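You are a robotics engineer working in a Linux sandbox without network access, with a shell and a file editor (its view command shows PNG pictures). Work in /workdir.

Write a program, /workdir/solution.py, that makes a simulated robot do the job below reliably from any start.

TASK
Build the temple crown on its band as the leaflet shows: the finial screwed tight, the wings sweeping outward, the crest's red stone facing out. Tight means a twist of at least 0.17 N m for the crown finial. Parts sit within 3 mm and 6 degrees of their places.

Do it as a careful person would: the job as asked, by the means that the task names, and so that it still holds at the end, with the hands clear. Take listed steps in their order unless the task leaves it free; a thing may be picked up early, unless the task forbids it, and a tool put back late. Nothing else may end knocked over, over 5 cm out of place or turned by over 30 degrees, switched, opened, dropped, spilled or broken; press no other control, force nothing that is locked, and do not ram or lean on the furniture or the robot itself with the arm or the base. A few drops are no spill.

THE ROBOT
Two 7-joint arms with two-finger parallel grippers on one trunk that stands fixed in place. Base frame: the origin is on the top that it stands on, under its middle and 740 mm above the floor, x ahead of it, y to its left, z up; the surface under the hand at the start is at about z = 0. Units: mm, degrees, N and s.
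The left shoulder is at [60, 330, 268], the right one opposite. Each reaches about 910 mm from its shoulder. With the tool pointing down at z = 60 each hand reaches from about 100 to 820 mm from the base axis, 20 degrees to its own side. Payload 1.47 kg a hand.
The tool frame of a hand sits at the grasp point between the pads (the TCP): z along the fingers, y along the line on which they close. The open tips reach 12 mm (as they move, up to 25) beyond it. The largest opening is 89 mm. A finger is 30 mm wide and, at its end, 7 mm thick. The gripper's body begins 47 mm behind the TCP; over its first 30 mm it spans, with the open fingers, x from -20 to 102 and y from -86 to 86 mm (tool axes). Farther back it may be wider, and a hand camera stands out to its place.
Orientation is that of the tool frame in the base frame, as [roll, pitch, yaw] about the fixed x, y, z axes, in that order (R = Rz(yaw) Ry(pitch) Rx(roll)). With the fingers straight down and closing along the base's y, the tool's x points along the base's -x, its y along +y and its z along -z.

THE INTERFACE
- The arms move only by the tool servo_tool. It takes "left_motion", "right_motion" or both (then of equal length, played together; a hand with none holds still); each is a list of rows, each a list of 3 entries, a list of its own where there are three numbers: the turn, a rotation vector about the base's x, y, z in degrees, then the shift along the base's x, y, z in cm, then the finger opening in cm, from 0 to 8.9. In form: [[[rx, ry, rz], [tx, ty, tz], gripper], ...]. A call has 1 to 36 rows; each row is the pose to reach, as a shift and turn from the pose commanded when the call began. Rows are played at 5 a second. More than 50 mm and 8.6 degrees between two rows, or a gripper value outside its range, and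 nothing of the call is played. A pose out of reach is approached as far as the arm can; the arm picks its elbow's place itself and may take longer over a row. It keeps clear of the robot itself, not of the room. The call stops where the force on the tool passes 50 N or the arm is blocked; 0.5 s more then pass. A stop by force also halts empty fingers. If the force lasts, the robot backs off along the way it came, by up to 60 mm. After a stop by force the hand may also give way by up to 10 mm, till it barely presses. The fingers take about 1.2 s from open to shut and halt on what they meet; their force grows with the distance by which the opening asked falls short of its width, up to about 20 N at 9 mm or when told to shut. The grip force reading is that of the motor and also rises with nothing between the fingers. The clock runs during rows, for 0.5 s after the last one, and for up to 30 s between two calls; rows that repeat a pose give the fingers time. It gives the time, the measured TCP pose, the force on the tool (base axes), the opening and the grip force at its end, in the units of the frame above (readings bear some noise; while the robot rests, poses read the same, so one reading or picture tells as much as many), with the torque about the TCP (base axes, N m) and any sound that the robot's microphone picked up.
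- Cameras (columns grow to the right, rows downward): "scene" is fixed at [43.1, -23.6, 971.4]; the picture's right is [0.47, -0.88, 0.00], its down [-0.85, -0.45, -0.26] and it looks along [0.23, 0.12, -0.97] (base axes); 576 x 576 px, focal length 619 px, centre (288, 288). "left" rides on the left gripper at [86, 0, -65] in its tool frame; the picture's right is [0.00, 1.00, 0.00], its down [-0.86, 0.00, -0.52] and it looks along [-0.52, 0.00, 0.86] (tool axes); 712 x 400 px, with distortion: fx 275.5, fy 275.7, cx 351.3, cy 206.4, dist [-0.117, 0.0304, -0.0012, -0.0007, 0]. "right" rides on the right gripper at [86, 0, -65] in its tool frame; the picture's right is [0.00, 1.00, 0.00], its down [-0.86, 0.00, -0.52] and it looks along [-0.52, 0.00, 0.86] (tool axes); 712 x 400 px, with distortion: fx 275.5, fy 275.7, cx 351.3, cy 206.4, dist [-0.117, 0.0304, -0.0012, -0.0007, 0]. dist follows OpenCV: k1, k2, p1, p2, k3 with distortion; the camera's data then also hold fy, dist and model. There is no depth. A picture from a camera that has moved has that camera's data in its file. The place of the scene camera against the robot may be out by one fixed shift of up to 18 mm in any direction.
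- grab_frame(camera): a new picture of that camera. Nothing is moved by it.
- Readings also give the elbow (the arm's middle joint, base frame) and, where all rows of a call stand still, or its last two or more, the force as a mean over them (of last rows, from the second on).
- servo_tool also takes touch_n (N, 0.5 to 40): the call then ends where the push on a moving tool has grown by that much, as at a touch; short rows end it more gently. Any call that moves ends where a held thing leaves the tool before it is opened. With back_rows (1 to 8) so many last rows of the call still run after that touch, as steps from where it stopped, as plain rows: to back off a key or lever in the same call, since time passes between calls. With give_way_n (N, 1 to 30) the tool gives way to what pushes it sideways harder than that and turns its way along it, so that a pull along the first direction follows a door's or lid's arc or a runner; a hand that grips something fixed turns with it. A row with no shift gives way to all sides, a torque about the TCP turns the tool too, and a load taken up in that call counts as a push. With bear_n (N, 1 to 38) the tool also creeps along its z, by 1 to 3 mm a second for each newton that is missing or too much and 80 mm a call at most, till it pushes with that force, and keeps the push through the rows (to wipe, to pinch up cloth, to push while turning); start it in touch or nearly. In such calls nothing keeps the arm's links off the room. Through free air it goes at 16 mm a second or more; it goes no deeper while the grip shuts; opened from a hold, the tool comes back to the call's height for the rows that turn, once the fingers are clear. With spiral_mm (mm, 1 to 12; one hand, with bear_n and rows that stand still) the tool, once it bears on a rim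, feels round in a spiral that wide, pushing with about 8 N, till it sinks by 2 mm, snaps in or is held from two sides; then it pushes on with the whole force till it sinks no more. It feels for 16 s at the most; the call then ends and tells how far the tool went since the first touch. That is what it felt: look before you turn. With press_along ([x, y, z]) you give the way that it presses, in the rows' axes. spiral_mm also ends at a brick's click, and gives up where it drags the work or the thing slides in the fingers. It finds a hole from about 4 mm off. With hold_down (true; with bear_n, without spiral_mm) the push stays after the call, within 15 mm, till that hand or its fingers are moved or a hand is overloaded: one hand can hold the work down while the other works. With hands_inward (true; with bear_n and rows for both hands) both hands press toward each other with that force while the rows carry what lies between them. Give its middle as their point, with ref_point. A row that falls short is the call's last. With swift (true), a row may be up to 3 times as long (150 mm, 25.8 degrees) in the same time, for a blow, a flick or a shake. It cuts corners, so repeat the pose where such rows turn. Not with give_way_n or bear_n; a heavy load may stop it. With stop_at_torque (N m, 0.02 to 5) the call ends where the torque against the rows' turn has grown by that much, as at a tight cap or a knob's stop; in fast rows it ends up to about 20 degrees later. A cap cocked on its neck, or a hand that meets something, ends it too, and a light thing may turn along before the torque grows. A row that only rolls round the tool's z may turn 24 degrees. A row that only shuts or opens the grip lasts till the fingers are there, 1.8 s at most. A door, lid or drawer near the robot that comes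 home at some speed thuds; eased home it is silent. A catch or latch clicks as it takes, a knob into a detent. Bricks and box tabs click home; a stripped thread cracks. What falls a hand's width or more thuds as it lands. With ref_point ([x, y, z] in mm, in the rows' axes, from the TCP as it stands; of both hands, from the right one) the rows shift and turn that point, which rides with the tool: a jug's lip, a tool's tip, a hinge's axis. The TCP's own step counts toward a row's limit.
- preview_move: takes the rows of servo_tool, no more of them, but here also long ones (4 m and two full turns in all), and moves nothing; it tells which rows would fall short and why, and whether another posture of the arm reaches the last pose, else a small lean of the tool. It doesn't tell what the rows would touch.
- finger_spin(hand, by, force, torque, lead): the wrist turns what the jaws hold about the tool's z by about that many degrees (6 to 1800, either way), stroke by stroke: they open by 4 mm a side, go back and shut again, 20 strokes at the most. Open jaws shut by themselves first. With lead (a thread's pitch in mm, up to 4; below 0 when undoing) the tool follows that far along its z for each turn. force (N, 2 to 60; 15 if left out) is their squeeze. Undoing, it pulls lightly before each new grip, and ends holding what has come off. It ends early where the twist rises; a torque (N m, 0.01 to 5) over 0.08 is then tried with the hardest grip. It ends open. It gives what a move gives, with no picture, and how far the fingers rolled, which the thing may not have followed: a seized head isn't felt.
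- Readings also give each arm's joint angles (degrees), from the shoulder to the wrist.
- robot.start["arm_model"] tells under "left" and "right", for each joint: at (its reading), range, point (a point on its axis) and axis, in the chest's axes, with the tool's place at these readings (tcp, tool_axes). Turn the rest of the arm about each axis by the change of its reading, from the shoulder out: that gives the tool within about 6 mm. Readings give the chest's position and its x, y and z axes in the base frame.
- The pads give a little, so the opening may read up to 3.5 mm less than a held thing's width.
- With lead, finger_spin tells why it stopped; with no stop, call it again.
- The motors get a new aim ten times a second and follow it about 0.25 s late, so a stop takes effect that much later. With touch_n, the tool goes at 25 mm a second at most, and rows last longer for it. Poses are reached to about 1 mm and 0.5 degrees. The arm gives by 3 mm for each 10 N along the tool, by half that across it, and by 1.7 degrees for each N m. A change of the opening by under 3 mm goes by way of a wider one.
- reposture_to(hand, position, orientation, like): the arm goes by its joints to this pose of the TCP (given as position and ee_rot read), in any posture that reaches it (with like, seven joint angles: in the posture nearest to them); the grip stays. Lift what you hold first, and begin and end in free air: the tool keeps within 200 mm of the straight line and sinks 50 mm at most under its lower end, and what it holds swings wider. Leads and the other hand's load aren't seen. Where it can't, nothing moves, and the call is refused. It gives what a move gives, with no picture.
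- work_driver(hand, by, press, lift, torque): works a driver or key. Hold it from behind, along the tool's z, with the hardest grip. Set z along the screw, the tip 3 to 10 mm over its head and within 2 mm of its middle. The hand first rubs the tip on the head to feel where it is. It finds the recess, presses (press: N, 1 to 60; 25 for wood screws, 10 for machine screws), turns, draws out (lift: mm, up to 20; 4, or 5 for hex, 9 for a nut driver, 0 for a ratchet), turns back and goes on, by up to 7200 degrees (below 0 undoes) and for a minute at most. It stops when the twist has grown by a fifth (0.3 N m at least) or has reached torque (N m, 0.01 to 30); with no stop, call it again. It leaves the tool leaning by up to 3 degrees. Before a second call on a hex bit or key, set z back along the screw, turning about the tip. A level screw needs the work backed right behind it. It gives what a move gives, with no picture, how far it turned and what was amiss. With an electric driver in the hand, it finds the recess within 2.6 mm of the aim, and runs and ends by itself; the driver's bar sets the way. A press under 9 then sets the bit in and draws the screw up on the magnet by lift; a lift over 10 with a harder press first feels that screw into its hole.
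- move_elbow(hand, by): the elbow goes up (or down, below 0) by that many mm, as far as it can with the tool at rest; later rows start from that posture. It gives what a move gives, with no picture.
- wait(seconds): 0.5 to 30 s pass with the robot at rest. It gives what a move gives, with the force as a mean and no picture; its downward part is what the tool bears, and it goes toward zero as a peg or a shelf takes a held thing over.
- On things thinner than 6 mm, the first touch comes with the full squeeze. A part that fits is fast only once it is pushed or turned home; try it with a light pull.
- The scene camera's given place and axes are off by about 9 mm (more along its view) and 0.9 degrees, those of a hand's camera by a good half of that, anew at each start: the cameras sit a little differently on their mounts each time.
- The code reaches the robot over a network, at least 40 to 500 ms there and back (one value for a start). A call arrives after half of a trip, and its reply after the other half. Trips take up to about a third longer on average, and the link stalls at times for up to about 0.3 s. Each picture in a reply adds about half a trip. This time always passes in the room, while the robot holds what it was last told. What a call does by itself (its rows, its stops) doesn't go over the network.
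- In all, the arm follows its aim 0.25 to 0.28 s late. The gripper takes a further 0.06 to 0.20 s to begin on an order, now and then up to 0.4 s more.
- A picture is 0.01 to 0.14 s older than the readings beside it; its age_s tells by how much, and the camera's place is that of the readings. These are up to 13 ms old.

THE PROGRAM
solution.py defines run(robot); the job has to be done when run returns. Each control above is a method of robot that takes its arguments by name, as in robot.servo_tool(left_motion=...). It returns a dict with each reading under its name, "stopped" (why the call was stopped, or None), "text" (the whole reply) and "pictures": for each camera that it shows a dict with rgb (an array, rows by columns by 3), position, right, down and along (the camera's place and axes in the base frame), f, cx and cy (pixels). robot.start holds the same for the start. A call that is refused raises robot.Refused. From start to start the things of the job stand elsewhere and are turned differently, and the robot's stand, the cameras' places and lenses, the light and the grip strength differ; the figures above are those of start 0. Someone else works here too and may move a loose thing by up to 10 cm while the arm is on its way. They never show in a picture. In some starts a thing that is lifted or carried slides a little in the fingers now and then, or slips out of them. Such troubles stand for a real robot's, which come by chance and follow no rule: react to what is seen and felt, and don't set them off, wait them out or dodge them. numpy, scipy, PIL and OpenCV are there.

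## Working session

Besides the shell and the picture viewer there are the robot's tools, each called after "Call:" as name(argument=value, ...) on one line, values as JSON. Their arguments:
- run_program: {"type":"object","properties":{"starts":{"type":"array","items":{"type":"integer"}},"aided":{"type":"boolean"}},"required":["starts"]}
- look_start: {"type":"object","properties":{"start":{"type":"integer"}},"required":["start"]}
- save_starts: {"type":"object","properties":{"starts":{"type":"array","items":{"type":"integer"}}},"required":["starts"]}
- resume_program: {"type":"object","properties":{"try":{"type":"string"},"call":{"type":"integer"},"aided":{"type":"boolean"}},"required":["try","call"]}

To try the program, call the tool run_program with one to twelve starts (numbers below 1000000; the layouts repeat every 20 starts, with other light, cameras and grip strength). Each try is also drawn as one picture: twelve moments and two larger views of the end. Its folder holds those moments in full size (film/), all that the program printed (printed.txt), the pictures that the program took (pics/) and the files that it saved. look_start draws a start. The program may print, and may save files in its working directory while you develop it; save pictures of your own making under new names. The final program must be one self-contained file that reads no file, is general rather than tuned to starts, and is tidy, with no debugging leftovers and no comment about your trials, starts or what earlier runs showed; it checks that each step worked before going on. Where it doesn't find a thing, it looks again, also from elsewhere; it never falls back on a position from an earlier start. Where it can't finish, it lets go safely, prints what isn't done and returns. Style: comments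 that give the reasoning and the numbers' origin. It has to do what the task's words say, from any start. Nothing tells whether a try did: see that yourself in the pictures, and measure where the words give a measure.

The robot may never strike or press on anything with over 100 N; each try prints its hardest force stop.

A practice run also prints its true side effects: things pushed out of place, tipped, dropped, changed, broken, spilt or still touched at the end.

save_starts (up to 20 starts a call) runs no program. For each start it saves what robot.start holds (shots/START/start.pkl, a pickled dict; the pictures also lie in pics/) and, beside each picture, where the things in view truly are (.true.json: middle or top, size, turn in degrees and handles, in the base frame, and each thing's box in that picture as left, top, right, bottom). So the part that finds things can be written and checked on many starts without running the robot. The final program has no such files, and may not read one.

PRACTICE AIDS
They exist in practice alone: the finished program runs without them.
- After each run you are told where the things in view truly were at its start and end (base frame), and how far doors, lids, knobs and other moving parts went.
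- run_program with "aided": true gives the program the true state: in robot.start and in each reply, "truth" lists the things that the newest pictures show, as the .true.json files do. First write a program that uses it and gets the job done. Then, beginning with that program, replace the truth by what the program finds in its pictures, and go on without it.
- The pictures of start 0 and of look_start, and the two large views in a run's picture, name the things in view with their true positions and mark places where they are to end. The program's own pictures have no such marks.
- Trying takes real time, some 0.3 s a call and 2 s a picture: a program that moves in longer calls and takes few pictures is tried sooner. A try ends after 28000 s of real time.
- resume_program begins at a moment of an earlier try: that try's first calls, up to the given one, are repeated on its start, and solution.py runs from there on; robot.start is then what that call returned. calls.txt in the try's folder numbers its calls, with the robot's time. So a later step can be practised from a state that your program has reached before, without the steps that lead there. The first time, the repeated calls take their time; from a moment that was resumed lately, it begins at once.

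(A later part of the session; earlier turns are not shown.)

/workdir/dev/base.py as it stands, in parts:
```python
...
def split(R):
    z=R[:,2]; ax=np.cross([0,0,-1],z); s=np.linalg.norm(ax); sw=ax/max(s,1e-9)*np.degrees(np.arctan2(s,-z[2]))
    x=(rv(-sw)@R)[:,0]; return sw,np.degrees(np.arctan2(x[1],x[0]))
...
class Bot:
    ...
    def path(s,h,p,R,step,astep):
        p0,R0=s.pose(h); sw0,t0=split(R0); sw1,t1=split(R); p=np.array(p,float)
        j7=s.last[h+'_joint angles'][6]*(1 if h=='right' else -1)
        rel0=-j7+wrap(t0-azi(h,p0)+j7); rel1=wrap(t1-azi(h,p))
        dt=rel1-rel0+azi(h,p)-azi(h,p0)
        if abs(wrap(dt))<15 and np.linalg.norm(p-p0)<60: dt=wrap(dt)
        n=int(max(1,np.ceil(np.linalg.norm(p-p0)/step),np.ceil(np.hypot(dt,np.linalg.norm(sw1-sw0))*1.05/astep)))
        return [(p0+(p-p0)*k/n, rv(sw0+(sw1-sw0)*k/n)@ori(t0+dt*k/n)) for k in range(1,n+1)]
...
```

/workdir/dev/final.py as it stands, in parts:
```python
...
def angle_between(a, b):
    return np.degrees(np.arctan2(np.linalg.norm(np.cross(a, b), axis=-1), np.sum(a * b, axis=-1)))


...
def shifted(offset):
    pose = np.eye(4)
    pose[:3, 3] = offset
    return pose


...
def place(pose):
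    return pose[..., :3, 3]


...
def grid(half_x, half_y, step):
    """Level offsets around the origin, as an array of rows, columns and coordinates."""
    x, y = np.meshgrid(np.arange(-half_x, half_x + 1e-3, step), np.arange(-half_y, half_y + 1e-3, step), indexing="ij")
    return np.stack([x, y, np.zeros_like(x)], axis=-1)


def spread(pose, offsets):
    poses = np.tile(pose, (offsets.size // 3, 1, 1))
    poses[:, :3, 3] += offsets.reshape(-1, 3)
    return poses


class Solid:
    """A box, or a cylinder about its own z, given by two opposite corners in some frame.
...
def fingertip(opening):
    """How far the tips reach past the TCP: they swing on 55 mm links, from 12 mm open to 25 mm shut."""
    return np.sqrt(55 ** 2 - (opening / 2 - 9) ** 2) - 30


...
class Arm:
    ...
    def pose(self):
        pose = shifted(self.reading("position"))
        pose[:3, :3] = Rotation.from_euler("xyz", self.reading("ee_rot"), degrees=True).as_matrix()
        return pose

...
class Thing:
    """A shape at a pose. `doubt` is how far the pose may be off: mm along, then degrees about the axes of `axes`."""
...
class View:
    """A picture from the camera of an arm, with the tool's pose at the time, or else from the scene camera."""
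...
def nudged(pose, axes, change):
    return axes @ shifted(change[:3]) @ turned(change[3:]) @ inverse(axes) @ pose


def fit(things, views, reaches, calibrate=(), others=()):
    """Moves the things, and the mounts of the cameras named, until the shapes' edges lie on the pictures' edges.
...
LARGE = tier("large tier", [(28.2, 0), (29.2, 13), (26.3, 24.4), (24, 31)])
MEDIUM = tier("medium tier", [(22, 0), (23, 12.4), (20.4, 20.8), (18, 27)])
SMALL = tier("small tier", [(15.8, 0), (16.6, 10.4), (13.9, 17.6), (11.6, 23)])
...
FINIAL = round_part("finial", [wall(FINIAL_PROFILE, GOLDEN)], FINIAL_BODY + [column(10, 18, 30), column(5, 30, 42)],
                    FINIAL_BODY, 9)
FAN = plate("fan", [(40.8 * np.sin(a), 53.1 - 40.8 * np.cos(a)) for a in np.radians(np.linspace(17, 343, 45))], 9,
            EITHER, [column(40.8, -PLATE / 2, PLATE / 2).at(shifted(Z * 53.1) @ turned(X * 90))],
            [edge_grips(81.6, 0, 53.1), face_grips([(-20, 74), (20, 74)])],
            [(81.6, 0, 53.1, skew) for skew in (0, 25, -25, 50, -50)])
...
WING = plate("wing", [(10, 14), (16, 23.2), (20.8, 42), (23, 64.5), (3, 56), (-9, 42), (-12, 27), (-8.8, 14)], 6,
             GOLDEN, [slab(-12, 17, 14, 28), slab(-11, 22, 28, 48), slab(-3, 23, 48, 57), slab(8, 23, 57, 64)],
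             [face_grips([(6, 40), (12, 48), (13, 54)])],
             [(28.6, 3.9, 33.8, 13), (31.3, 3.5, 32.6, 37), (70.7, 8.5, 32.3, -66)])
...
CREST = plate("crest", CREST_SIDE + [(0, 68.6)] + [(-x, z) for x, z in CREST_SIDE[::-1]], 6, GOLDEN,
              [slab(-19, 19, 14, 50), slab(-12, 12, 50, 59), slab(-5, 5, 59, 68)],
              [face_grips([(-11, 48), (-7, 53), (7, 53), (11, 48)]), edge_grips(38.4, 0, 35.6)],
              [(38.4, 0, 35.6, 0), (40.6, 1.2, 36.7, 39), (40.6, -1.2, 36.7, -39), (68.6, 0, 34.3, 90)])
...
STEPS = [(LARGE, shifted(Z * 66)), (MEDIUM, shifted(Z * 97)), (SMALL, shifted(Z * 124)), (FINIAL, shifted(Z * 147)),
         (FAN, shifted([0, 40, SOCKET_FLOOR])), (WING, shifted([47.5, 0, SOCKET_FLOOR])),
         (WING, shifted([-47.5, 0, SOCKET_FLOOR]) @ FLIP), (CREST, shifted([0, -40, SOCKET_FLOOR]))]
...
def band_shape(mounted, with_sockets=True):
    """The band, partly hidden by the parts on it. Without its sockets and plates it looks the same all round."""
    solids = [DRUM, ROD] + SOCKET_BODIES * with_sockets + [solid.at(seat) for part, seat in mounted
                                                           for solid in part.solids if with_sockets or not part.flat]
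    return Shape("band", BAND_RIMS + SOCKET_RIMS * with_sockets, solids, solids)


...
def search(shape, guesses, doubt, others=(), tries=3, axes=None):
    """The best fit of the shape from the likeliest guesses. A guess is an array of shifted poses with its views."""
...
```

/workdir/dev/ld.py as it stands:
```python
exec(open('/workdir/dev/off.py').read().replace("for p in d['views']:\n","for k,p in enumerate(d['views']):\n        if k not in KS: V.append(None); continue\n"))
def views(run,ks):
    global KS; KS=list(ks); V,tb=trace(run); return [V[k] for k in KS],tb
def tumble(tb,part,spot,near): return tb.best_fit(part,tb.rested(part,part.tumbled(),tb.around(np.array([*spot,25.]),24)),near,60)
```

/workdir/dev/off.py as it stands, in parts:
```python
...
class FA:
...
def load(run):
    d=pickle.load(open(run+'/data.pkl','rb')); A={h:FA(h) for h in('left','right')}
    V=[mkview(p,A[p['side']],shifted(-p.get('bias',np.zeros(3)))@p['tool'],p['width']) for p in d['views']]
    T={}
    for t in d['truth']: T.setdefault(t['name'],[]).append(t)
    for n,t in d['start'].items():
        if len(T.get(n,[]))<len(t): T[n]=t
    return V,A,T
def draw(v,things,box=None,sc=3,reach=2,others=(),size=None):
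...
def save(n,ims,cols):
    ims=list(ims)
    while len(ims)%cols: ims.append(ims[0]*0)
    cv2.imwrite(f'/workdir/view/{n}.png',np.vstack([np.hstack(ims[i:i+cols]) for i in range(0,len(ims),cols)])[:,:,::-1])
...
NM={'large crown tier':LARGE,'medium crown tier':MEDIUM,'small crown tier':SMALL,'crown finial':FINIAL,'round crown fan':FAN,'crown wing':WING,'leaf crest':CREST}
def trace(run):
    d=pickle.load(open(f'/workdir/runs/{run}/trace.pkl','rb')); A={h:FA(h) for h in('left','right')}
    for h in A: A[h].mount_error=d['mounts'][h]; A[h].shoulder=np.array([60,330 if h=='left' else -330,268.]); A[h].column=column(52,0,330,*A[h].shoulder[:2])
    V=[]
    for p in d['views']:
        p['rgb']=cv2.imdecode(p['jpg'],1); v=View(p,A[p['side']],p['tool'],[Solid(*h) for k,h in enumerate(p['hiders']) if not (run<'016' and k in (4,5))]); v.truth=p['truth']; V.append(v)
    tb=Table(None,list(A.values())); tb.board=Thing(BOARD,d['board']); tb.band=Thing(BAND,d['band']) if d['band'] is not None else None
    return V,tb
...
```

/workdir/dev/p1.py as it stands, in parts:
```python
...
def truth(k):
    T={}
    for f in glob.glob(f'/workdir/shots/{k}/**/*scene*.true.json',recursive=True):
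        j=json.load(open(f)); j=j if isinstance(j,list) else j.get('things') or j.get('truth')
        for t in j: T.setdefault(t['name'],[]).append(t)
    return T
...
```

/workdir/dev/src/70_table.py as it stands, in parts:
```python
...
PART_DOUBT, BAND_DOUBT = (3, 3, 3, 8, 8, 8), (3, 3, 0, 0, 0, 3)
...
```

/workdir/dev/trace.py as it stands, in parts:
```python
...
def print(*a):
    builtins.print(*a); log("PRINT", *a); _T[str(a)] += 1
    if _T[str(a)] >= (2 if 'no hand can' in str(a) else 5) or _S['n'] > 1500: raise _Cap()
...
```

```bash
cd /workdir; F='PRINT\|find_parts\|at seat None\|route 2\|no view\|hover\|picked\|touch_n'; W=230 dev/lg 028_start11 | grep -v "$F" | tail -n +8 | cut -c1-215
```

```text
238   368   87 band [ 166.8 -111.8   85. ] tilt 0 yaw -105 sup 0.75 | err [-0.2  0.2 -0. ] true tilt 0 yaw -105.0 board [319.7 -49.9  -0. ] 0.84 [array([-1.2, -1.2, -1.6, -0.5, -0.9,  0.5]), array([ 4.4, -0.4,  3.7,
252   396   88   held views [40, 41] w 56.3 kept sup 0.66 foot moved [-0.3  0.1 -0.1] turn [ 0.2 -0.9  0.1] large tier [329.7 -60.4 244.3] tilt 1 yaw 90 sup 0.67 | err [-0.3  0.6  0.3] true tilt 1 yaw -148.0
257   402   88   refit False [42] band [ 166.8 -111.8   85. ] tilt 0 yaw -105 sup 0.75 | err [-0.2  0.2 -0. ] true tilt 0 yaw -105.0
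261   411   88   inserted off [0.7 0.5 0.4] F [-0.7 -0.6  0.6] [  37.  -10.   -1.  156.   34.   66. -151.]
279   436   89   at seat ('large tier [ 167.3 -111.4   81.5] tilt 1 yaw -106 sup 0.73 | err [ 0.3 -0.4 -0.5] true tilt 0 yaw -73.0', 'off', array([-0.5,  0.2, -0. ]))
283   441   91 PLAN medium tier right 20.4 w46 grip [-2.8  0.  28.8] z [-0.26, -0.0, -0.97] x [0.97, 0.0, -0.26] tool [122.   44.1  28.8] heading 45 [ 76.  13.   1. 136.  11.  44.  23.]
294   460   92 TROUBLE in pick the hand met something on its way down to the medium tier
354   546   97 PLAN medium tier right 20.2 w46 grip [-2.8  0.  28.8] z [-0.26, -0.0, -0.97] x [0.97, 0.0, -0.26] tool [121.2  46.8  28.8] heading -11 [ 74.   8.   2. 145.  30.  30.  61.]
385   590   98   held views [59, 60] w 45.3 kept sup 0.55 foot moved [-0.1  0.1 -0.2] turn [ 0.2 -0.3  0. ] medium tier [330.8 -60.  243.1] tilt 1 yaw -90 sup 0.56 | err [-0.2 -0.   0.1] true tilt 0 yaw 155.0
393   604   98   inserted off [-0.1  0.6  0.5] F [0.2 0.6 1.9] [ 61. -25.   2. 157.   2.  63.   2.]
411   626   99   at seat ('medium tier [ 166.2 -111.9  110.7] tilt 0 yaw -105 sup 0.81 | err [ 0.2  0.1 -0.3] true tilt 0 yaw -60.0', 'off', array([ 0.2, -0.7,  0.2]))
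415   632  100 PLAN small tier right 20.2 w33 grip [-3.6  0.  30. ] z [-0.26, -0.0, -0.97] x [0.97, 0.0, -0.26] tool [174.4 176.1  42. ] heading -50 [ 70.  22.   4. 125.  24.  27. 104.]
432   657  100     servo_tool right {} [175.4 175.3 281.1] w 0.0 F [-0.2, -0.2, -0.8] | heard: thud
433   657  100     reposture_to right {} [176.6 175.1 281. ] w 0.0 F [0.5, 0.0, 0.9] | stopped (right hand): the held thing left the tool; the commanded pose is now the measured one
433   657  100 TROUBLE in travel the right arm was stopped on its way: stopped (right hand): the held thing left the tool; the commanded pose is now the measured one
492   749  111 PLAN small tier right 20.4 w33 grip [-3.6  0.  30. ] z [-0.26, -0.0, -0.97] x [0.97, 0.0, -0.26] tool [172.6 173.2  42. ] heading -45 [ 70.  22.   4. 124.  25.  29.  98.]
519   789  112   held views [78, 79] w 31.9 kept sup 0.55 foot moved [ 0.   0.1 -0. ] turn [ 0.1 -0.2  0. ] small tier [331.1 -61.6 241.4] tilt 1 yaw -90 sup 0.56 | err [0.1 0.4 0.4] true tilt 0 yaw -88.0
521   792  112     reposture_to right {} [248.3 -66.7 277.9] w 0.0 F [-0.1, 1.3, 1.0] | heard: thud / stopped (right hand): the held thing left the tool; the commanded pose is now the measured one
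521   792  112 TROUBLE in travel the right arm was stopped on its way: stopped (right hand): the held thing left the tool; the commanded pose is now the measured one
582   880  122 PLAN small tier right 21.8 w33 grip [ 0.  0. 27.] z [0.0, -0.0, -1.0] x [1.0, 0.0, 0.0] tool [325.  -64.7  39. ] heading 54 [ 45.   4.   0. 149.   0.  27.  -9.]
613   926  123   held views [92, 93] w 32.5 kept sup 0.56 foot moved [ 0.   0.  -0.2] turn [ 0.   0.2 -0. ] small tier [330.6 -61.  241.4] tilt 0 yaw -90 sup 0.59 | err [ 0.6  0.  -0.6] true tilt 0 yaw 129.0
622   938  124   inserted off [0.4 0.1 0.1] F [-0.9 -0.1  1.1] [ 63. -44.   0. 166.   0.  57.  79.]
640   958  125   at seat ('small tier [ 166.9 -111.9  135.6] tilt 1 yaw -105 sup 0.76 | err [-0.1  0.1 -0.4] true tilt 0 yaw -157.0', 'off', array([-0. ,  0.1,  0.1]))
644   964  126 PLAN finial right 21.5 w24 grip [ 1.2  0.  31.6] z [-0.5, -0.0, -0.87] x [0.87, 0.0, -0.5] tool [398.3 239.6  43.6] heading -88 [ 47.  40.  12. 102.  35.  17. 112.]
672  1004  127   held views [99, 100] w 24.0 kept sup 0.39 foot moved [ 1.1 -0.3 -2.1] turn [ 0.3  3.4 -0.3] finial [329.9 -60.4 252.2] tilt 3 yaw -90 sup 0.53 | err [-0.1 -0.4  1.2] true tilt 0 yaw -106.0
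680  1015  127   inserted off [-0.3  0.3  1.5] F [0.3 0.1 0.2] [ 75. -16.   3. 141. -14.  85. -22.]
699  1037  128   at seat ('finial [ 167.  -111.9  174.5] tilt 0 yaw -105 sup 0.78 | err [0.  0.1 0.5] true tilt 0 yaw 88.0', 'off', array([0. , 0.2, 6.5]))
711  1121  129     finger_spin right {'by': 1800, 'force': 15, 'torque': 0.25, 'lead': 1.5} [ 166.7 -112.1  176.9] w 37.6 F [0.0, 0.5, -0.2] | fingers rolled: 1120.0 / strokes: 7
712  1182  129     finger_spin right {'by': 1800, 'force': 15, 'torque': 0.25, 'lead': 1.5} [ 166.2 -112.   173.4] w 37.2 F [-0.4, 0.6, -0.3] | fingers rolled: 900.0 / strokes: 6
713  1216  129     finger_spin right {'by': 1800, 'force': 15, 'torque': 0.25, 'lead': 1.5} [ 166.5 -111.9  172.5] w 37.2 F [-0.1, 0.0, 0.6] | fingers rolled: 155.0 / strokes: 4 / stopped: the twist at the wrist ros
732  1237  130   at seat ('finial [ 166.8 -111.9  167.7] tilt 0 yaw -105 sup 0.79 | err [-0.2  0.1 -0.3] true tilt 0 yaw 65.0', 'off', array([ 0.1,  0. , -0.3]))
736  1244  132 PLAN fan right 21.9 w82 grip [ 0.  -1.7 57.7] z [-0.0, 0.34, -0.94] x [0.0, -0.94, -0.34] tool [ 356.7 -250.3   70.6] heading 2 [ 10.  -0.  -0. 144.   9.  55.   3.]
763  1283  133     tab 0.69 46
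763  1283  133   held views [110, 111] w 81.9 kept sup 0.58 foot moved [-0.3  0.   0.1] turn [ 0.  -0.4  0.1] fan [330.7 -59.8 277.3] tilt 0 yaw 0 sup 0.59 | err [0.7 0.2 0.3] true tilt 4 yaw -180.0
776  1307  134     servo_tool right {'bear_n': 8, 'spiral_mm': 3, 'press_along': [0, 0, -1]} [ 209.2 -124.1  104.2] w 81.9 F [-0.2, -0.1, 1.0] | the right tool went since the first touch: [1.1, -3.3, -1.2] / stopped
776  1307  134   inserted off [ 3.   1.2 -0.5] F [-0.2 -0.1  1. ] [ 42. -24.  -2. 163.  22.  53.  41.]
794  1326  135     tab 0.43 63
794  1326  135   at seat ('fan [ 207.5 -123.1   93.9] tilt 4 yaw -105 sup 0.82 | err [-0.5 -0.1 -0.1] true tilt 4 yaw -105.0', 'off', array([ 0. , -0.9,  0. ]))
798  1334  138 PLAN wing right 14.5 w4 grip [ 6.  -0.  68.6] z [0.0, 0.0, -1.0] x [-1.0, 0.0, 0.0] tool [ 274.8 -205.7   81.8] heading 91 [ 30. -31.  -0. 172.   0.  38. -61.]
824  1372  139   held views [117] w 3.7 kept sup 0.72 foot moved [ 0.2 -0.  -0.1] turn [ 0.   0.1 -0. ] wing [335.2 -59.6 262. ] tilt 0 yaw -0 sup 0.75 | err [ 0.2  0.4 -0. ] true tilt 0 yaw 0.0
825  1374  139     reposture_to right {} [ 204.8 -122.3  303.1] w 0.1 F [-0.5, 0.3, 0.5] | heard: thud / stopped (right hand): the held thing left the tool; the commanded pose is now the measured one
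825  1374  139 TROUBLE in travel the right arm was stopped on its way: stopped (right hand): the held thing left the tool; the commanded pose is now the measured one
885  1460  148   changed spots [[293.0, -129.0], [288.0, -209.0], [226.0, -433.0]]
886  1460  149   changed spots [[259.0, -126.0], [382.0, -260.0], [128.0, 39.0], [290.0, -211.0]]
906  1484  171   tumbled [129, 130, 131, 132] wing [ 296.2 -128.1   14.2] tilt 90 yaw 1 sup 0.61 | err [0.2 0.9 0.2] true tilt 90 yaw 1.0
910  1512  173 PLAN wing right 11.2 w4 grip [ 6.  -0.  68.6] z [0.0, 0.0, -1.0] x [-1.0, 0.0, 0.0] tool [ 274.6 -305.6   81.7] heading 91 [  7. -41.   0. 178.  -0.  43. -84.]
941  1553  174   held views [134] w 3.4 kept sup 0.69 foot moved [0.4 0.  0. ] turn [-0.   0.3  0. ] wing [335.5 -59.7 262.2] tilt 0 yaw 0 sup 0.72 | err [ 0.5  0.3 -0.8] true tilt 0 yaw 0.0
948  1563  174   inserted off [ 0.7  0.4 -0.1] F [ 0.5 -0.3  0.6] [ 59. -58.   2. 178.   2.  60. -16.]
967  1586  175   at seat ('wing [ 153.1 -162.3   79.2] tilt 0 yaw -106 sup 0.90 | err [ 0.1 -0.3 -0.8] true tilt 0 yaw -105.0', 'off', array([-0.7, -0.2,  0.2]))
971  1593  176 PLAN none wing
971  1593  183 PLAN wing right 14.5 w29 grip [ 6.3 24.  44.3] z [-0.18, -0.57, -0.8] x [-0.13, 0.82, -0.56] tool [ 297.3 -140.3   38. ] heading 104 [   5.    8.    1.  157.   72.   58. -163.]
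1001  1642  184   held views [140, 141] w 29.9 kept sup 0.27 foot moved [-1.8  0.2 -3.5] turn [-1.  11.1  0.7] wing [324.7   5.1 265. ] tilt 11 yaw 177 sup 0.60 | err [0.7 5.1 0. ] true tilt 1 yaw 180.0
1001  1642  184 TROUBLE in bring there is no room for the hand as it holds the wing
1012  1658  185   held views [142, 143] w 29.9 kept sup 0.58 foot moved [-0.3  0.2  0.4] turn [-0.1 -1.5 -0.1] wing [325.5  -1.  261.8] tilt 1 yaw -180 sup 0.61 | err [0.5 4.  0.8] true tilt 10 yaw -178.0
1012  1658  185 TROUBLE in bring there is no room for the hand as it holds the wing
1022  1677  186   held views [144, 145] w 29.9 kept sup 0.33 foot moved [ 0.2 -0.1 -0.1] turn [ 1.  -7.5 -1.2] wing [333.4 -72.6 257.3] tilt 83 yaw -13 sup 0.61 | err [ 0.4 -0.6  0.3] true tilt 81 yaw -13.0
1090  1776  194   changed spots [[315.0, 147.0], [226.0, -430.0], [293.0, -129.0]]
1091  1776  194   changed spots [[211.0, -127.0], [315.0, 147.0], [382.0, -260.0], [128.0, 39.0]]
1111  1801  214   tumbled [157, 158, 159, 160] wing [317.9 150.3  14.3] tilt 88 yaw 0 sup 0.75 | err [-0.1  1.3  0.3] true tilt 90 yaw 1.0
1115  1827  215 PLAN none wing
1115  1827  224 PLAN wing right 15.8 w29 grip [ 6.3 24.  44.3] z [-0.18, -0.57, -0.8] x [-0.13, 0.82, -0.56] tool [318.7 138.1  38. ] heading 103 [  45.   26.    4.  128.  105.   42. -150.]
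1148  1882  225   held views [162, 163] w 29.9 kept sup 0.59 foot moved [ 0.2 -0.6  0.5] turn [ 1.1  0.9 -0.8] wing [323.9   0.4 261.2] tilt 2 yaw 180 sup 0.60 | err [-1.1 -0.6  0.2] true tilt 2 yaw 180.0
1161  1898  226   inserted off [ 0.8 -0.3  0.5] F [0.4 0.  1.2] [ 13.   8.   1. 141.  19.  66.  -3.]
1163  1901  226 TROUBLE in step the wing had to be put down for a new grip
1225  1988  235 PLAN wing right 19.4 w4 grip [15.4  0.  51.1] z [-0.64, -0.0, -0.77] x [0.77, 0.0, -0.64] tool [ 274.7 -214.8   64.4] heading -90 [  4. -21.  -5. 174.  60.  46.  40.]
1252  2028  236   held views [176] w 3.3 kept sup 0.56 foot moved [-0.  -0.   0.3] turn [ 0.   1.1 -0. ] wing [325.4 -59.8 264.5] tilt 1 yaw 180 sup 0.67 | err [ 0.4 -0.8 -0.5] true tilt 0 yaw 180.0
1262  2041  237   inserted off [ 0.4 -0.3  0.4] F [ 0.5 -0.3  1.5] [ 59.  15.  10. 124.  -6.  83.  -3.]
1281  2064  238   at seat ('wing [181.  -61.2  78.7] tilt 1 yaw 75 sup 0.86 | err [ 0.  -0.2 -1.3] true tilt 0 yaw 75.0', 'off', array([-0.5, -0.1, -0.3]))
1285  2070  242 PLAN none crest
1285  2070  254 PLAN crest right 21.7 w38 grip [ 0.   9.  46.4] z [-0.0, -0.64, -0.77] x [0.0, 0.77, -0.64] tool [ 203.9 -249.9   58.9] heading 0 [ 16.  -5.  -0. 158.  11.  67.   8.]
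1318  2130  255   held views [182, 183] w 38.2 kept sup 0.30 foot moved [-1.5  0.6 -0.6] turn [-0.8 -6.4  0.6] crest [330.2 -62.9 273.3] tilt 6 yaw -180 sup 0.44 | err [ 0.2 -1.9 -0.7] true tilt 5 yaw 180.0
1329  2152  255     servo_tool right {'bear_n': 8, 'spiral_mm': 3, 'press_along': [0, 0, -1]} [ 278.9 -197.3   60.2] w 38.2 F [-1.1, -0.1, 1.6] | the right tool went since the first touch: [-0.3, 1.4, 0.0] / stopped
1330  2153  255   inserted off [-0.3  2.2  0.9] F [0.2 0.1 0.8] [ 20.   3.   2. 146.  14.  63.  12.]
1332  2156  255 TROUBLE in step the crest had to be put down for a new grip
1394  2243  265 PLAN crest right 16.0 w4 grip [-14.3  -0.   65.6] z [0.5, 0.0, -0.87] x [-0.87, 0.0, -0.5] tool [ 274.7 -184.8   78.2] heading 89 [ 48.  -6.   1. 152. -22.  60. -25.]
1416  2278  266   held views [196] w 3.4 kept sup 0.70 foot moved [-0.7 -0.   0.2] turn [ 0.  -0.4 -0. ] crest [330.3 -59.4 263.7] tilt 1 yaw 0 sup 0.75 | err [-0.7 -0.4 -1.3] true tilt 1 yaw 0.0
1424  2289  266   inserted off [-0.3  0.   0.1] F [-0.8 -0.2  0.8] [ 68.  -6.   5. 144.   0.  72.  -2.]
1443  2311  267   refit False [198, 199, 200] band [ 166.8 -111.8   85. ] tilt 0 yaw -105 sup 0.75 | err [-0.2  0.2 -0. ] true tilt 0 yaw -105.0
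1443  2311  267 TROUBLE in check_seat the crest is not to be seen on the band
1473  2353  268   refit False [201, 202, 203, 204, 205, 206] band [ 166.8 -111.8   85. ] tilt 0 yaw -105 sup 0.75 | err [-0.2  0.2 -0. ] true tilt 0 yaw -105.0
1473  2353  271 TROUBLE in find_band the band is not to be seen
1502  2396  273   refit False [207, 208, 209, 210, 211, 212] band [ 166.8 -111.8   85. ] tilt 0 yaw -105 sup 0.75 | err [-0.2  0.2 -0. ] true tilt 0 yaw -105.0
1551  2458  282 TROUBLE in find_band the band does not show clearly
1551  2458  283 END
```

```bash
cd /workdir && for s in 0 14 15; do echo == $s; W=300 dev/lg 028_start$s | grep -B2 -A1 'TROUBLE' | grep -v 'PRINT\|touch_n'; done | cut -c1-290
```

```text
== 0
265   512  194   held views [33, 34] w 32.5 kept sup 0.50 foot moved [0.5 0.3 0.3] turn [-0.1 -0.1  0.2] small tier [329.4  67.5 253.7] tilt 112 yaw 90 sup 0.49 | err [-0.6  0.5 -0.3] true tilt 112 yaw -159.0
271   524  195 TROUBLE in step the small tier had to be put down for a new grip
--
387   750  231     route 2 left [329.8  81.1 283.6] [345.5 235.6 281.4] [  16.  -34.   -6.  159.   76.   68. -122.] [ 44.   8.  -0. 113. -31. 118. 143.]
388   754  231     REFUSED reposture_to it found no way there; nothing moved {'hand': array('left', dtype='<U4'), 'position': array([345.5, 235.6, 281.4]), 'orientation': array([-162.5,  -64.9,   87.2]), 'like': array([ 44.4,   7.8,  -0.4, 113. , -30.9, 118.4, 143.1])}
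388   754  231 TROUBLE in travel the left arm cannot reach its goal
== 14
113   184   65     route 2 left [166.  180.  282.3] [329.8  62.9 281.2] [ 75. -31.   5. 139. -17. 107. 149.] [ 37. -35.  -7. 150.  40.  50. -82.]
113   184   65     REFUSED reposture_to it found no way there; nothing moved {'hand': array('left', dtype='<U4'), 'position': array([174.7,  87.1, 237.7]), 'orientation': array([176. ,  14.5, -19. ]), 'like': array([ 55.8, -33.3,  -1. , 144.7,  11.4,  78.3,  33.3])}
113   184   65 TROUBLE in travel the left arm cannot reach its goal
113   184   65     route 2 left [166.  180.  282.3] [329.8   2.9 281.2] [ 75. -31.   5. 139. -17. 107. 149.] [ 47. -28.  -7. 146.  42.  42. -77.]
113   184   65     REFUSED reposture_to it found no way there; nothing moved {'hand': array('left', dtype='<U4'), 'position': array([165.8,  53.1, 237.1]), 'orientation': array([174.9,  12.9, -20.7]), 'like': array([ 60.7, -29.6,  -0.7, 142.6,  12.2,  74.2,  35.9])}
113   184   65 TROUBLE in travel the left arm cannot reach its goal
113   184   65     route 2 left [166.  180.  282.3] [329.8 122.9 281.2] [ 75. -31.   5. 139. -17. 107. 149.] [ 24. -40.  -7. 152.  39.  60. -90.]
113   184   65     REFUSED reposture_to it found no way there; nothing moved {'hand': array('left', dtype='<U4'), 'position': array([183.3, 121.7, 239.9]), 'orientation': array([177.1,  17.1, -17. ]), 'like': array([ 49.3, -35.8,  -0.9, 145.7,  10.9,  83.5,  29.5])}
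113   184   65 TROUBLE in travel the left arm cannot reach its goal
113   184   65     REFUSED reposture_to it found no way there; nothing moved {'hand': array('left', dtype='<U4'), 'position': array([329.8,  58.4, 278.8]), 'orientation': array([-179.8,  -10.1,  -90. ]), 'like': array([ 42.2, -23.9,  -0.9, 133.8,   7.8,  63.4, -51.8])}
113   184   65 TROUBLE in travel the left arm cannot reach its goal
--
122   196   65     route 2 right [329.7 -87.3 313.2] [ 229.9 -769.9  290. ] [ 28. -39.  -6. 149.  44.  59.  92.] [-69.  -1.  -0. 108.  -0.  73. -39.]
124   200   66   held views [19, 20] w 57.4 kept sup 0.45 foot moved [-0.2  0.1 -0.2] turn [-0.  -0.4 -0. ] large tier [330.3  -2.6 252.2] tilt 112 yaw -90 sup 0.47 | err [0.3 0.4 0.2] true tilt 111 yaw 165.0
124   200   66 TROUBLE in bring there is no room for the hand as it holds the large tier
--
399   598   91     route 2 left [229.  770.6 290. ] [330.   76.9 313.2] [-62.  -2.  -7. 108.  -0.  73. -39.] [ 28. -39.  -8. 152.  56.  58.  82.]
407   606   91     route 2 left [330.4  75.5 312.4] [229.7 770.1 290. ] [ 29. -39.  -9. 152.  56.  57.  82.] [-69.  -1.   0. 108.  -0.  73. -39.]
409   612   92 TROUBLE in measure_hold the finial does not show clearly in the hand
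412   618   92     route 0 left [230.9 770.2 290.1] [220.7   3.1 322.6] [-64.  -1.  -4. 108.  -0.  73. -38.] [  66.  -48.   10.  155.  -34.   44. -116.]
412   618   92 TROUBLE in travel the left arm cannot reach its goal
412   618   92 no view left (array([330., -60., 250.]), np.float64(110.0), -45, 200)
--
717  1196  124   inserted off [-0.  -0.7 -0.2] F [0.2 0.5 1.5] [  5.   7.   0. 142.   3.  71.   3.]
719  1199  124 TROUBLE in step the crest had to be put down for a new grip
== 15
526   964   96     route 2 right [344.5 -67.5 283.9] [100.3 -90.9 283.5] [  20.    1.    4.  111.   29.   96. -135.] [111. -43.   4. 150. -33.  90. 117.]
527   968   96     REFUSED reposture_to it found no way there; nothing moved {'hand': array('right', dtype='<U5'), 'position': array([100.3, -90.9, 283.5]), 'orientation': array([-179.8,  -39.5,    1.9]), 'like': array([111.5, -43.4,   4.1, 149.6, -33.4,  90.5, 116.9])}
527   968   96 TROUBLE in travel the right arm cannot reach its goal
528   972   96     route 2 left [231.  769.4 289.7] [341.9  76.3 313.2] [-44.  -2. -24. 108.  -1.  73. -38.] [ 22. -32.  -6. 147.  57.  65.  76.]
534   980   96     route 2 left [341.4  76.8 312.6] [229.8 770.  290. ] [ 23. -32.  -7. 147.  57.  66.  76.] [-69.  -1.  -0. 108.   0.  73. -39.]
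536   986   97   held views [65] w 3.6 kept sup 0.68 foot moved [ 0.4 -0.   0.3] turn [ 0.   0.6 -0. ] wing [335.2 -61.7 263.9] tilt 1 yaw -26 sup 0.70 | err [ 0.2  0.3 -0.1] true tilt 0 yaw -25.0
536   986   97 TROUBLE in bring there is no room for the hand as it holds the wing
537   987   97     route 2 left [230.9 769.2 290.3] [376.8  68.6 313.2] [-61.  -1.  -7. 108.  -0.  73. -38.] [ 14. -14.  -2. 130.  55.  81.  64.]
543   996   97     route 2 left [377.5  69.3 312.8] [229.8 770.  290. ] [ 14. -14.  -2. 130.  55.  81.  64.] [-69.  -1.  -0. 108.   0.  73. -39.]
545  1001   97   held views [66] w 3.6 kept sup 0.58 foot moved [-0.1 -0.  -0.1] turn [-0.  -0.3  0. ] wing [334.9 -61.8 263.9] tilt 0 yaw -25 sup 0.60 | err [-0.1  0.2 -0.1] true tilt 1 yaw -25.0
545  1001   97 TROUBLE in bring there is no room for the hand as it holds the wing
--
554  1015   98   held views [67] w 3.6 kept sup 0.62 foot moved [-0.2 -0.  -0.1] turn [ 0.  -0.3  0. ] wing [335.  -61.7 264. ] tilt 0 yaw -25 sup 0.63 | err [-0.  -0.7  0. ] true tilt 1 yaw -25.0
554  1015   98     REFUSED reposture_to it found no way there; nothing moved {'hand': array('right', dtype='<U5'), 'position': array([ 274.6, -284.6,  283.5]), 'orientation': array([-179.9,  -39.5,  -89.7]), 'like': array([ 42.1, -34.7,   2.1, 142.4, -27. , 100.2, 135. ])}
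554  1015   98 TROUBLE in travel the right arm cannot reach its goal
554  1015   98     REFUSED reposture_to it found no way there; nothing moved {'hand': array('right', dtype='<U5'), 'position': array([314.8, -31.2, 310.3]), 'orientation': array([ 90.4,   0.3, 167.2]), 'like': array([ 29.7, -40. ,  -4.2, 169.5, 115.6,  59. , 132.2])}
554  1015   98 TROUBLE in travel the right arm cannot reach its goal
--
893  1581  184   inserted off [-0.2  0.2  0.4] F [-1.7  0.   1.1] [ 18.  10.   1. 139.  13.  70.  11.]
895  1584  184 TROUBLE in step the crest had to be put down for a new grip
```

```bash
cd /workdir && cat > /tmp/a.py <<'EOF'
exec(open('/workdir/dev/ld.py').read())
V,tb=views('028_start11',[198,199,200,140,141,182,183])
b=Thing(band_shape(STEPS[:7]),tb.band.pose,BAND_DOUBT)
ims=[draw(v,[b],(place(b.pose)+Z*60,100),size=500) for v in V[:3]]
fit([b],V[:3],(3,2,1.5)); print(b.support,b.exposed)
for vs,part in ((V[3:5],WING),(V[5:7],CREST)):
    n,H,T=vs[0].picture['other']; t=Thing(part,T@H)
    print(t.middle,[q for q in vs[1].truth['crown wing' if part is WING else 'leaf crest'] if q['centre'][2]>200])
    ims+=[draw(v,[t],(t.middle,55),size=500,sc=4) for v in vs]
V,tb=views('028_start14',[k for k in range(40,60)])
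v=[v for v in V if v.picture['n'] in range(395,411)]; print([(x.picture['n'],x.picture['side']) for x in v])
n,H,T=v[0].picture['other']; t=Thing(FINIAL,T@H); ims+=[draw(x,[t],(t.middle,45),size=500,sc=4) for x in v[:2]]
save('a',ims,3)
EOF
python3 /tmp/a.py
```

```text
0.40862897210372773 536
[324.95  -0.69 261.97] [{'name': 'crown wing', 'centre': [324.0, 0.0, 265.0], 'size': [36.0, 4.0, 65.0], 'yaw': 180.0, 'tilt': 1, 'foot_top_z': [232.0, 298.0]}]
[330.26 -59.89 272.08] [{'name': 'leaf crest', 'centre': [330.0, -61.0, 274.0], 'size': [39.0, 4.0, 69.0], 'yaw': 180.0, 'tilt': 5, 'foot_top_z': [237.0, 310.0]}]
[(404, 'left'), (406, 'right')]
```

View /workdir/view/a.png

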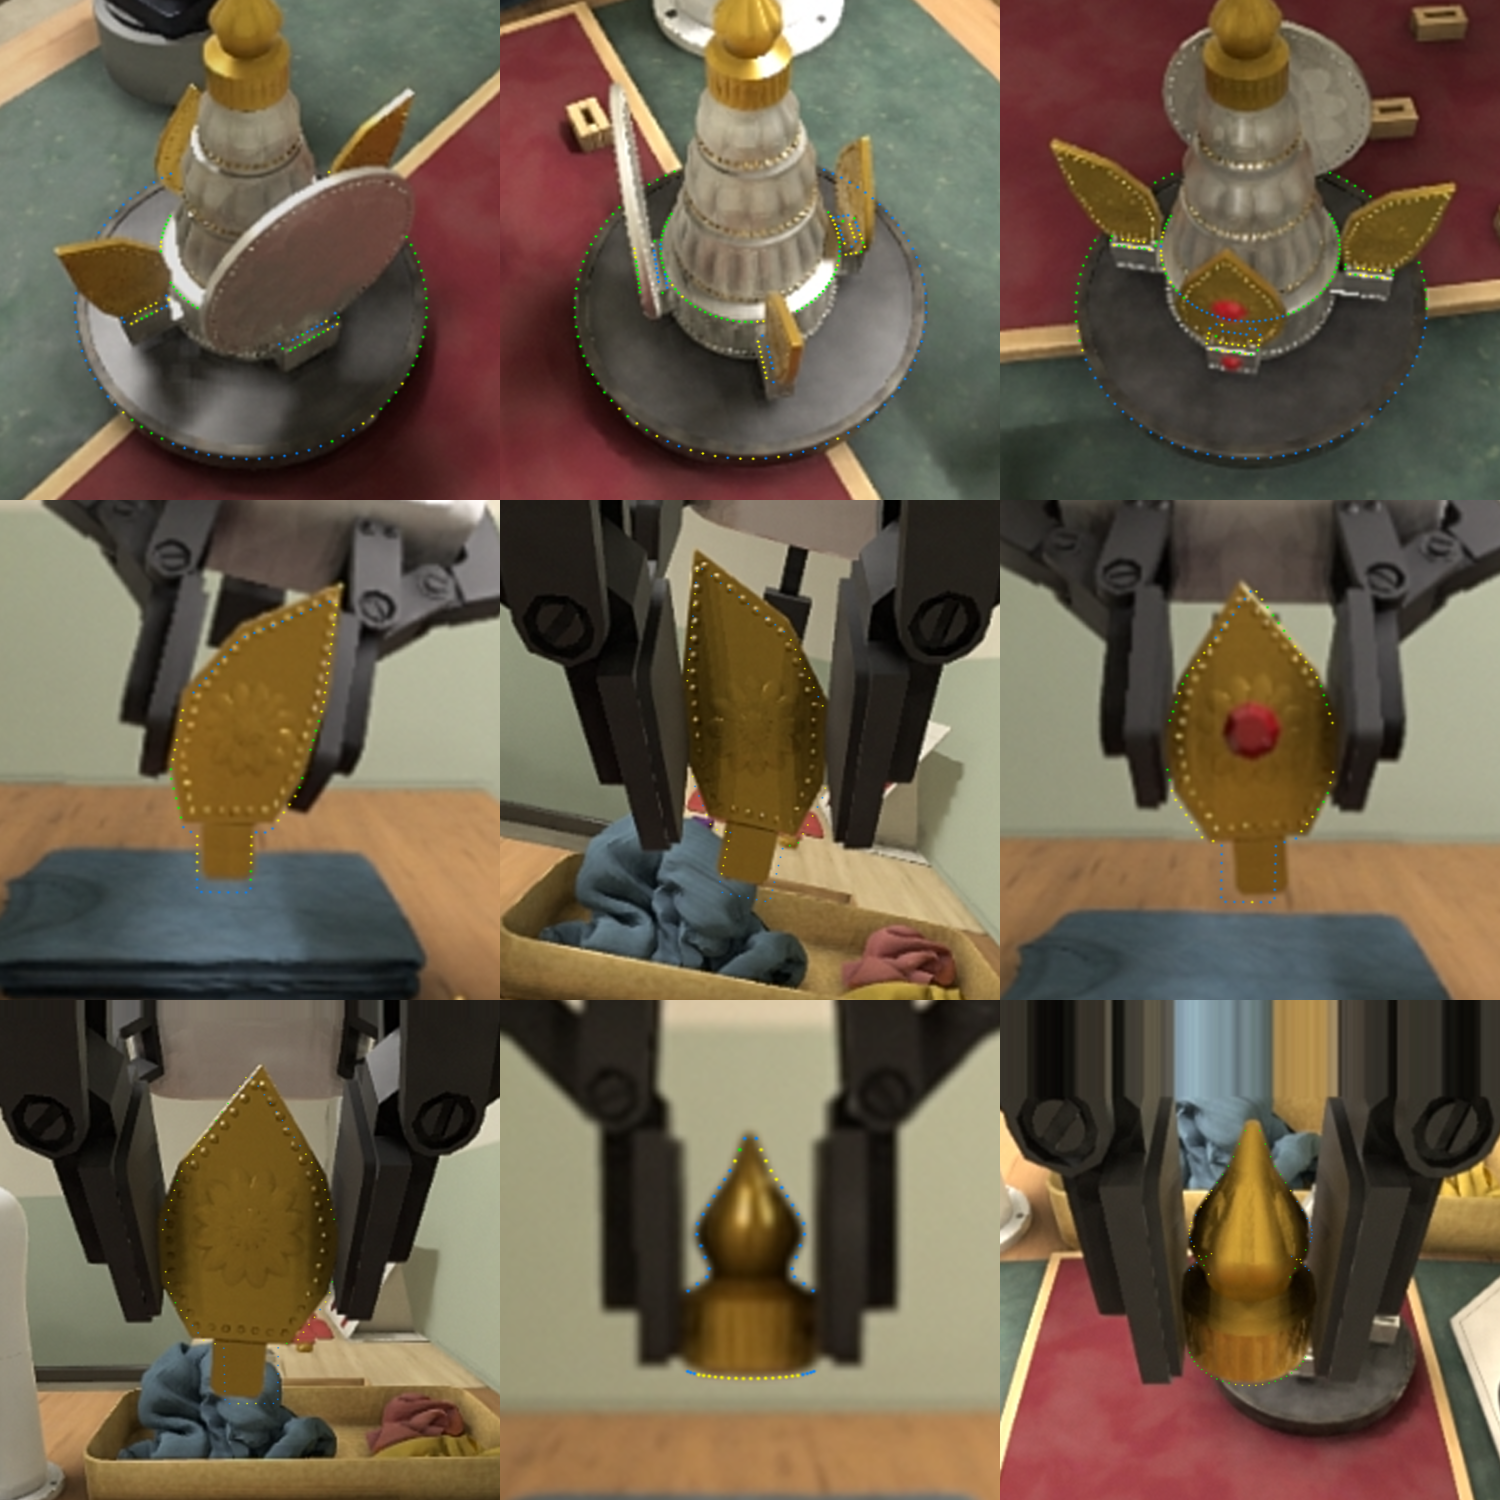

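```bash
cd /workdir && cat > dev/hset.py <<'EOF'
# collect held views with truth
exec(open('/workdir/dev/off.py').read())
import re,os
out=[]
for run in sorted(glob.glob('/workdir/runs/0[2-9]*_start*')):
    if not os.path.exists(run+'/trace.pkl') or run.split('/')[-1]<'022' or os.path.getsize(run+'/trace.pkl')>2.2e8: continue
    d=pickle.load(open(run+'/trace.pkl','rb')); V=d['views']; band=[]
    for k,p in enumerate(V):
        if p['other'] and abs(place(p['other'][2])[1])<200:
            vs=[p]
            if k+1<len(V) and V[k+1]['other'] and np.allclose(V[k+1]['other'][2],p['other'][2],atol=.5): vs.append(V[k+1])
            if k and V[k-1]['other'] and np.allclose(V[k-1]['other'][2],p['other'][2],atol=.5): continue
            j=k+len(vs)
            if j<len(V) and V[j]['held'] and np.allclose(V[j]['tool'],p['other'][2],atol=1.5): vs.append(V[j])
            out.append(dict(run=run.split('/')[-1],k=k,views=vs,mounts=d['mounts']))
    del d,V
pickle.dump(out,open('/workdir/dev/hset.pkl','wb')); print(len(out))
EOF
python3 dev/hset.py; cat > dev/h6.py <<'EOF'
exec(open('/workdir/dev/off.py').read())
import copy
H=pickle.load(open('/workdir/dev/hset.pkl','rb')); PN={p.name:(n,p) for n,p in NM.items()}
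def mk(h):
    vs=[]
    for p in h['views']:
        a=FA(p['side']); a.mount_error=h['mounts'][p['side']]; p=dict(p,rgb=cv2.imdecode(p['jpg'],1)); vs.append(View(p,a,p['tool'],[Solid(*x) for x in p['hiders']]))
    return vs
def plain(part):
    q=copy.copy(part); q.edges=part.edges.copy(); q.edges[:,12:15]=0; return q
for h in H:
    name,held,tool=h['views'][0]['other']; n,part=PN[name]
    if part in (LARGE,MEDIUM,SMALL,FAN): continue
    vs=mk(h); tr=min(h['views'][-1]['truth'][n],key=lambda q:np.linalg.norm(q['centre']-place(tool)))
    if tr['centre'][2]<200: continue
    w=h['views'][-1]['held'][2] if h['views'][-1]['held'] else 4
    pads=tool@shifted(Z*(fingertip(w)-8)); s='%s %3d %-6s w%2.0f'%(h['run'],h['k'],name,w)
    for q in (part,plain(part)):
        play=4 if part.flat and w>4 else 1
        slides = grid(24, 24, 2)[..., [0, 2, 1]] @ tool[:3, :3].T
        guesses = [(spread(nudged(tool @ held, pads, np.r_[0, 0, 0, Y * swivel]), slides), vs) for swivel in range(-63, 64, 7)]
        slid = search(q, guesses, (3, 0.5 * play, 3, play, 5, play), tries=6, axes=pads)
        fit([slid],vs,(3,2,1.5))
        seen = Thing(q, tool @ held, np.array([0.4, 0.2, 0.4, 0.5, 1.5, 0.5]) * play, pads); fit([seen], vs, (3, 2, 1.5))
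        for t in (seen,slid): s+=' | %.2f %4.1f %3.0f'%(t.support,np.linalg.norm(t.middle-tr['centre']),angle_between(t.pose[:3,2],Z)-tr.get('tilt',0))
        s+=' |'
    print(s,flush=True)
EOF
python3 dev/h6.py
```

```text
109
022_start1  99 finial w24 | 0.46  1.0  -2 | 0.31 24.0  57 | | 0.73  0.8  -2 | 0.82  0.6  -2 |
022_start1 117 wing   w 4 | 0.01 21.2   0 | 0.70  0.4   0 | | 0.07 21.3   0 | 0.78  0.2   0 |
022_start1 123 wing   w 4 | 0.62  1.2   0 | 0.66  1.4   1 | | 0.75  1.2   0 | 0.79  1.2   1 |
022_start1 129 crest  w 4 | 0.73  1.2   0 | 0.73  1.3   1 | | 0.80  1.3   0 | 0.80  1.7   1 |
022_start5  69 wing   w 4 | 0.41  3.3  -1 | 0.72  1.3  -0 | | 0.45  3.3  -0 | 0.81  1.3   1 |
022_start5  87 wing   w 4 | 0.64  1.1   0 | 0.67  0.7   0 | | 0.79  1.4   1 | 0.80  1.5   0 |
022_start5  89 wing   w 4 | 0.47  2.3  -3 | 0.73  0.6  -0 | | 0.41  2.3  -2 | 0.58  0.3   0 |
022_start5  95 crest  w38 | 0.67  1.0   4 | 0.68  2.0   7 | | 0.71  0.7   1 | 0.72  1.2   1 |
022_start5 109 crest  w 4 | 0.65  1.2   0 | 0.66  1.2   1 | | 0.83  1.4   0 | 0.84  1.7   1 |
022_start7  64 finial w24 | 0.44  1.0  -3 | 0.46  0.9  -0 | | 0.68  0.9  -3 | 0.80  0.7   2 |
022_start7  82 wing   w 4 | 0.69  0.8  -1 | 0.70  0.8  -0 | | 0.73  0.8  -0 | 0.78  1.3  -1 |
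022_start7  88 wing   w 4 | 0.64  0.9   0 | 0.69  0.7   1 | | 0.69  0.8   0 | 0.77  0.8   2 |
022_start7  94 crest  w 4 | 0.66  1.2  -1 | 0.67  0.9  -0 | | 0.76  1.3  -1 | 0.77  0.6  -1 |
023_start16  84 finial w24 | 0.58  1.1   0 | 0.58  1.0   1 | | 0.76  0.9  -0 | 0.78  1.2  -1 |
023_start16  86 finial w24 | 0.58  0.7   0 | 0.61  1.4   3 | | 0.78  0.6   0 | 0.79  1.4   1 |
023_start16 216 wing   w 4 | 0.59  0.9  -2 | 0.80  0.3  -1 | | 0.48  1.0  -2 | 0.83  0.4   1 |
023_start16 237 wing   w 4 | 0.71  0.8  -0 | 0.73  0.7  -1 | | 0.71  0.8  -0 | 0.76  0.7  -1 |
023_start7  54 finial w24 | 0.53  0.7  -0 | 0.39  5.0  37 | | 0.77  0.8  -1 | 0.79  0.6  -1 |
023_start7 112 wing   w 4 | 0.62  0.8   0 | 0.62  1.0   1 | | 0.54  0.8   0 | 0.30 21.6  19 |
023_start7 118 wing   w 4 | 0.57  0.3  -1 | 0.63  0.4  -1 | | 0.72  0.3   0 | 0.76  0.4   0 |
023_start7 147 wing   w 4 | 0.63  0.8  -2 | 0.76  0.2  -0 | | 0.39  1.1  -2 | 0.63 25.8  52 |
024_start11  50 finial w24 | 0.38  2.4  -2 | 0.38 23.7  40 | | 0.69  2.3  -2 | 0.82  0.7   1 |
024_start11  79 wing   w 4 | 0.75  0.4   0 | 0.75  0.7   0 | | 0.74  0.4   0 | 0.77  0.4   0 |
024_start11 117 wing   w29 | 0.69  0.7   2 | 0.71  0.5   1 | | 0.77  0.6   2 | 0.80  0.6   1 |
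028_start0  74 finial w24 | 0.46  0.2   1 | 0.47  8.5  14 | | 0.85  0.7   0 | 0.86  0.8   0 |
028_start0  92 wing   w 4 | 0.64  0.5   0 | 0.65  0.5   0 | | 0.73  0.6   0 | 0.78  1.1   1 |
028_start0  98 wing   w 4 | 0.55  0.9   1 | 0.65  1.2   2 | | 0.68  0.9   1 | 0.76  1.5   2 |
028_start0 104 crest  w 4 | 0.72  0.8  -1 | 0.76  1.2  -1 | | 0.72  0.8  -1 | 0.73  0.8  -1 |
028_start11  99 finial w24 | 0.31  0.9   1 | 0.51  1.6   3 | | 0.65  0.8   0 | 0.79  1.3   4 |
028_start11 117 wing   w 4 | 0.73  0.5   0 | 0.76  0.7   0 | | 0.76  0.6   0 | 0.77  0.6   1 |
028_start11 134 wing   w 4 | 0.71  1.0   0 | 0.72  1.2   0 | | 0.78  1.1   0 | 0.78  1.1   0 |
028_start11 140 wing   w29 | 0.26  2.6  -0 | 0.60  4.9   9 | | 0.43  2.7  -1 | 0.71  2.9   5 |
028_start11 142 wing   w29 | 0.59  4.3  -9 | 0.59  3.3  -6 | | 0.73  3.9  -9 | 0.74  3.4  -7 |
028_start11 144 wing   w29 | 0.34  4.0   9 | 0.61  1.0   2 | | 0.59  4.0   9 | 0.83  0.8   1 |
028_start11 162 wing   w29 | 0.58  1.0  -0 | 0.58  1.3  -0 | | 0.69  1.4  -1 | 0.71  3.7   7 |
028_start11 176 wing   w 4 | 0.51  0.5   0 | 0.66  0.7   1 | | 0.64  0.5   0 | 0.77  1.0   2 |
028_start11 182 crest  w38 | 0.45  1.4  -2 | 0.66  1.1   0 | | 0.40  1.8  -3 | 0.57  0.6  -2 |
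028_start11 196 crest  w 4 | 0.67  1.5  -0 | 0.73  1.3  -1 | | 0.65  1.7  -0 | 0.77  1.7  -0 |
028_start14  54 finial w24 | 0.34  0.7   1 | 0.35 23.1   1 | | 0.81  0.7   1 | 0.81  0.7   1 |
028_start14  56 finial w24 | 0.44  0.5   0 | 0.55  1.0   2 | | 0.72  0.5   0 | 0.78  0.8   0 |
028_start14  74 wing   w 4 | 0.53  0.7   1 | 0.59  0.4   0 | | 0.69  0.8   1 | 0.74  0.3   1 |
028_start14  80 wing   w 4 | 0.64  1.1  -1 | 0.67  1.2  -1 | | 0.71  1.1  -1 | 0.73  0.9  -0 |
028_start14  86 crest  w38 | 0.63  0.7   1 | 0.64  0.8   2 | | 0.73  0.7   2 | 0.75  0.8   3 |
028_start14 100 crest  w 4 | 0.61  0.5   0 | 0.63  0.6   0 | | 0.80  0.4   0 | 0.80  0.5   0 |
028_start15  47 finial w24 | 0.40  0.3   1 | 0.34 24.9   0 | | 0.80  0.2   0 | 0.85  0.4   2 |
028_start15  64 wing   w 4 | 0.64  0.7   0 | 0.64  1.0   0 | | 0.76  0.8   0 | 0.80  0.7   1 |
028_start15  65 wing   w 4 | 0.61  0.4  -0 | 0.64  0.5  -0 | | 0.72  0.4  -1 | 0.75  0.5   0 |
028_start15  88 wing   w 4 | 0.65  1.0   1 | 0.70  0.7   0 | | 0.75  1.1   0 | 0.77  0.9   0 |
028_start15  94 wing   w 4 | 0.32  1.5   0 | 0.62  1.0   0 | | 0.52  1.7   0 | 0.69  1.3   2 |
028_start15 104 wing   w 4 | 0.46  1.6  -1 | 0.71  0.9   1 | | 0.56  1.5  -1 | 0.79  1.0   2 |
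028_start15 109 crest  w38 | 0.68  1.0   2 | 0.70  0.7   3 | | 0.71  0.8   0 | 0.73  0.2   0 |
028_start15 123 crest  w 4 | 0.76  1.0   0 | 0.77  1.1   0 | | 0.75  0.9   1 | 0.75  1.2   1 |
```

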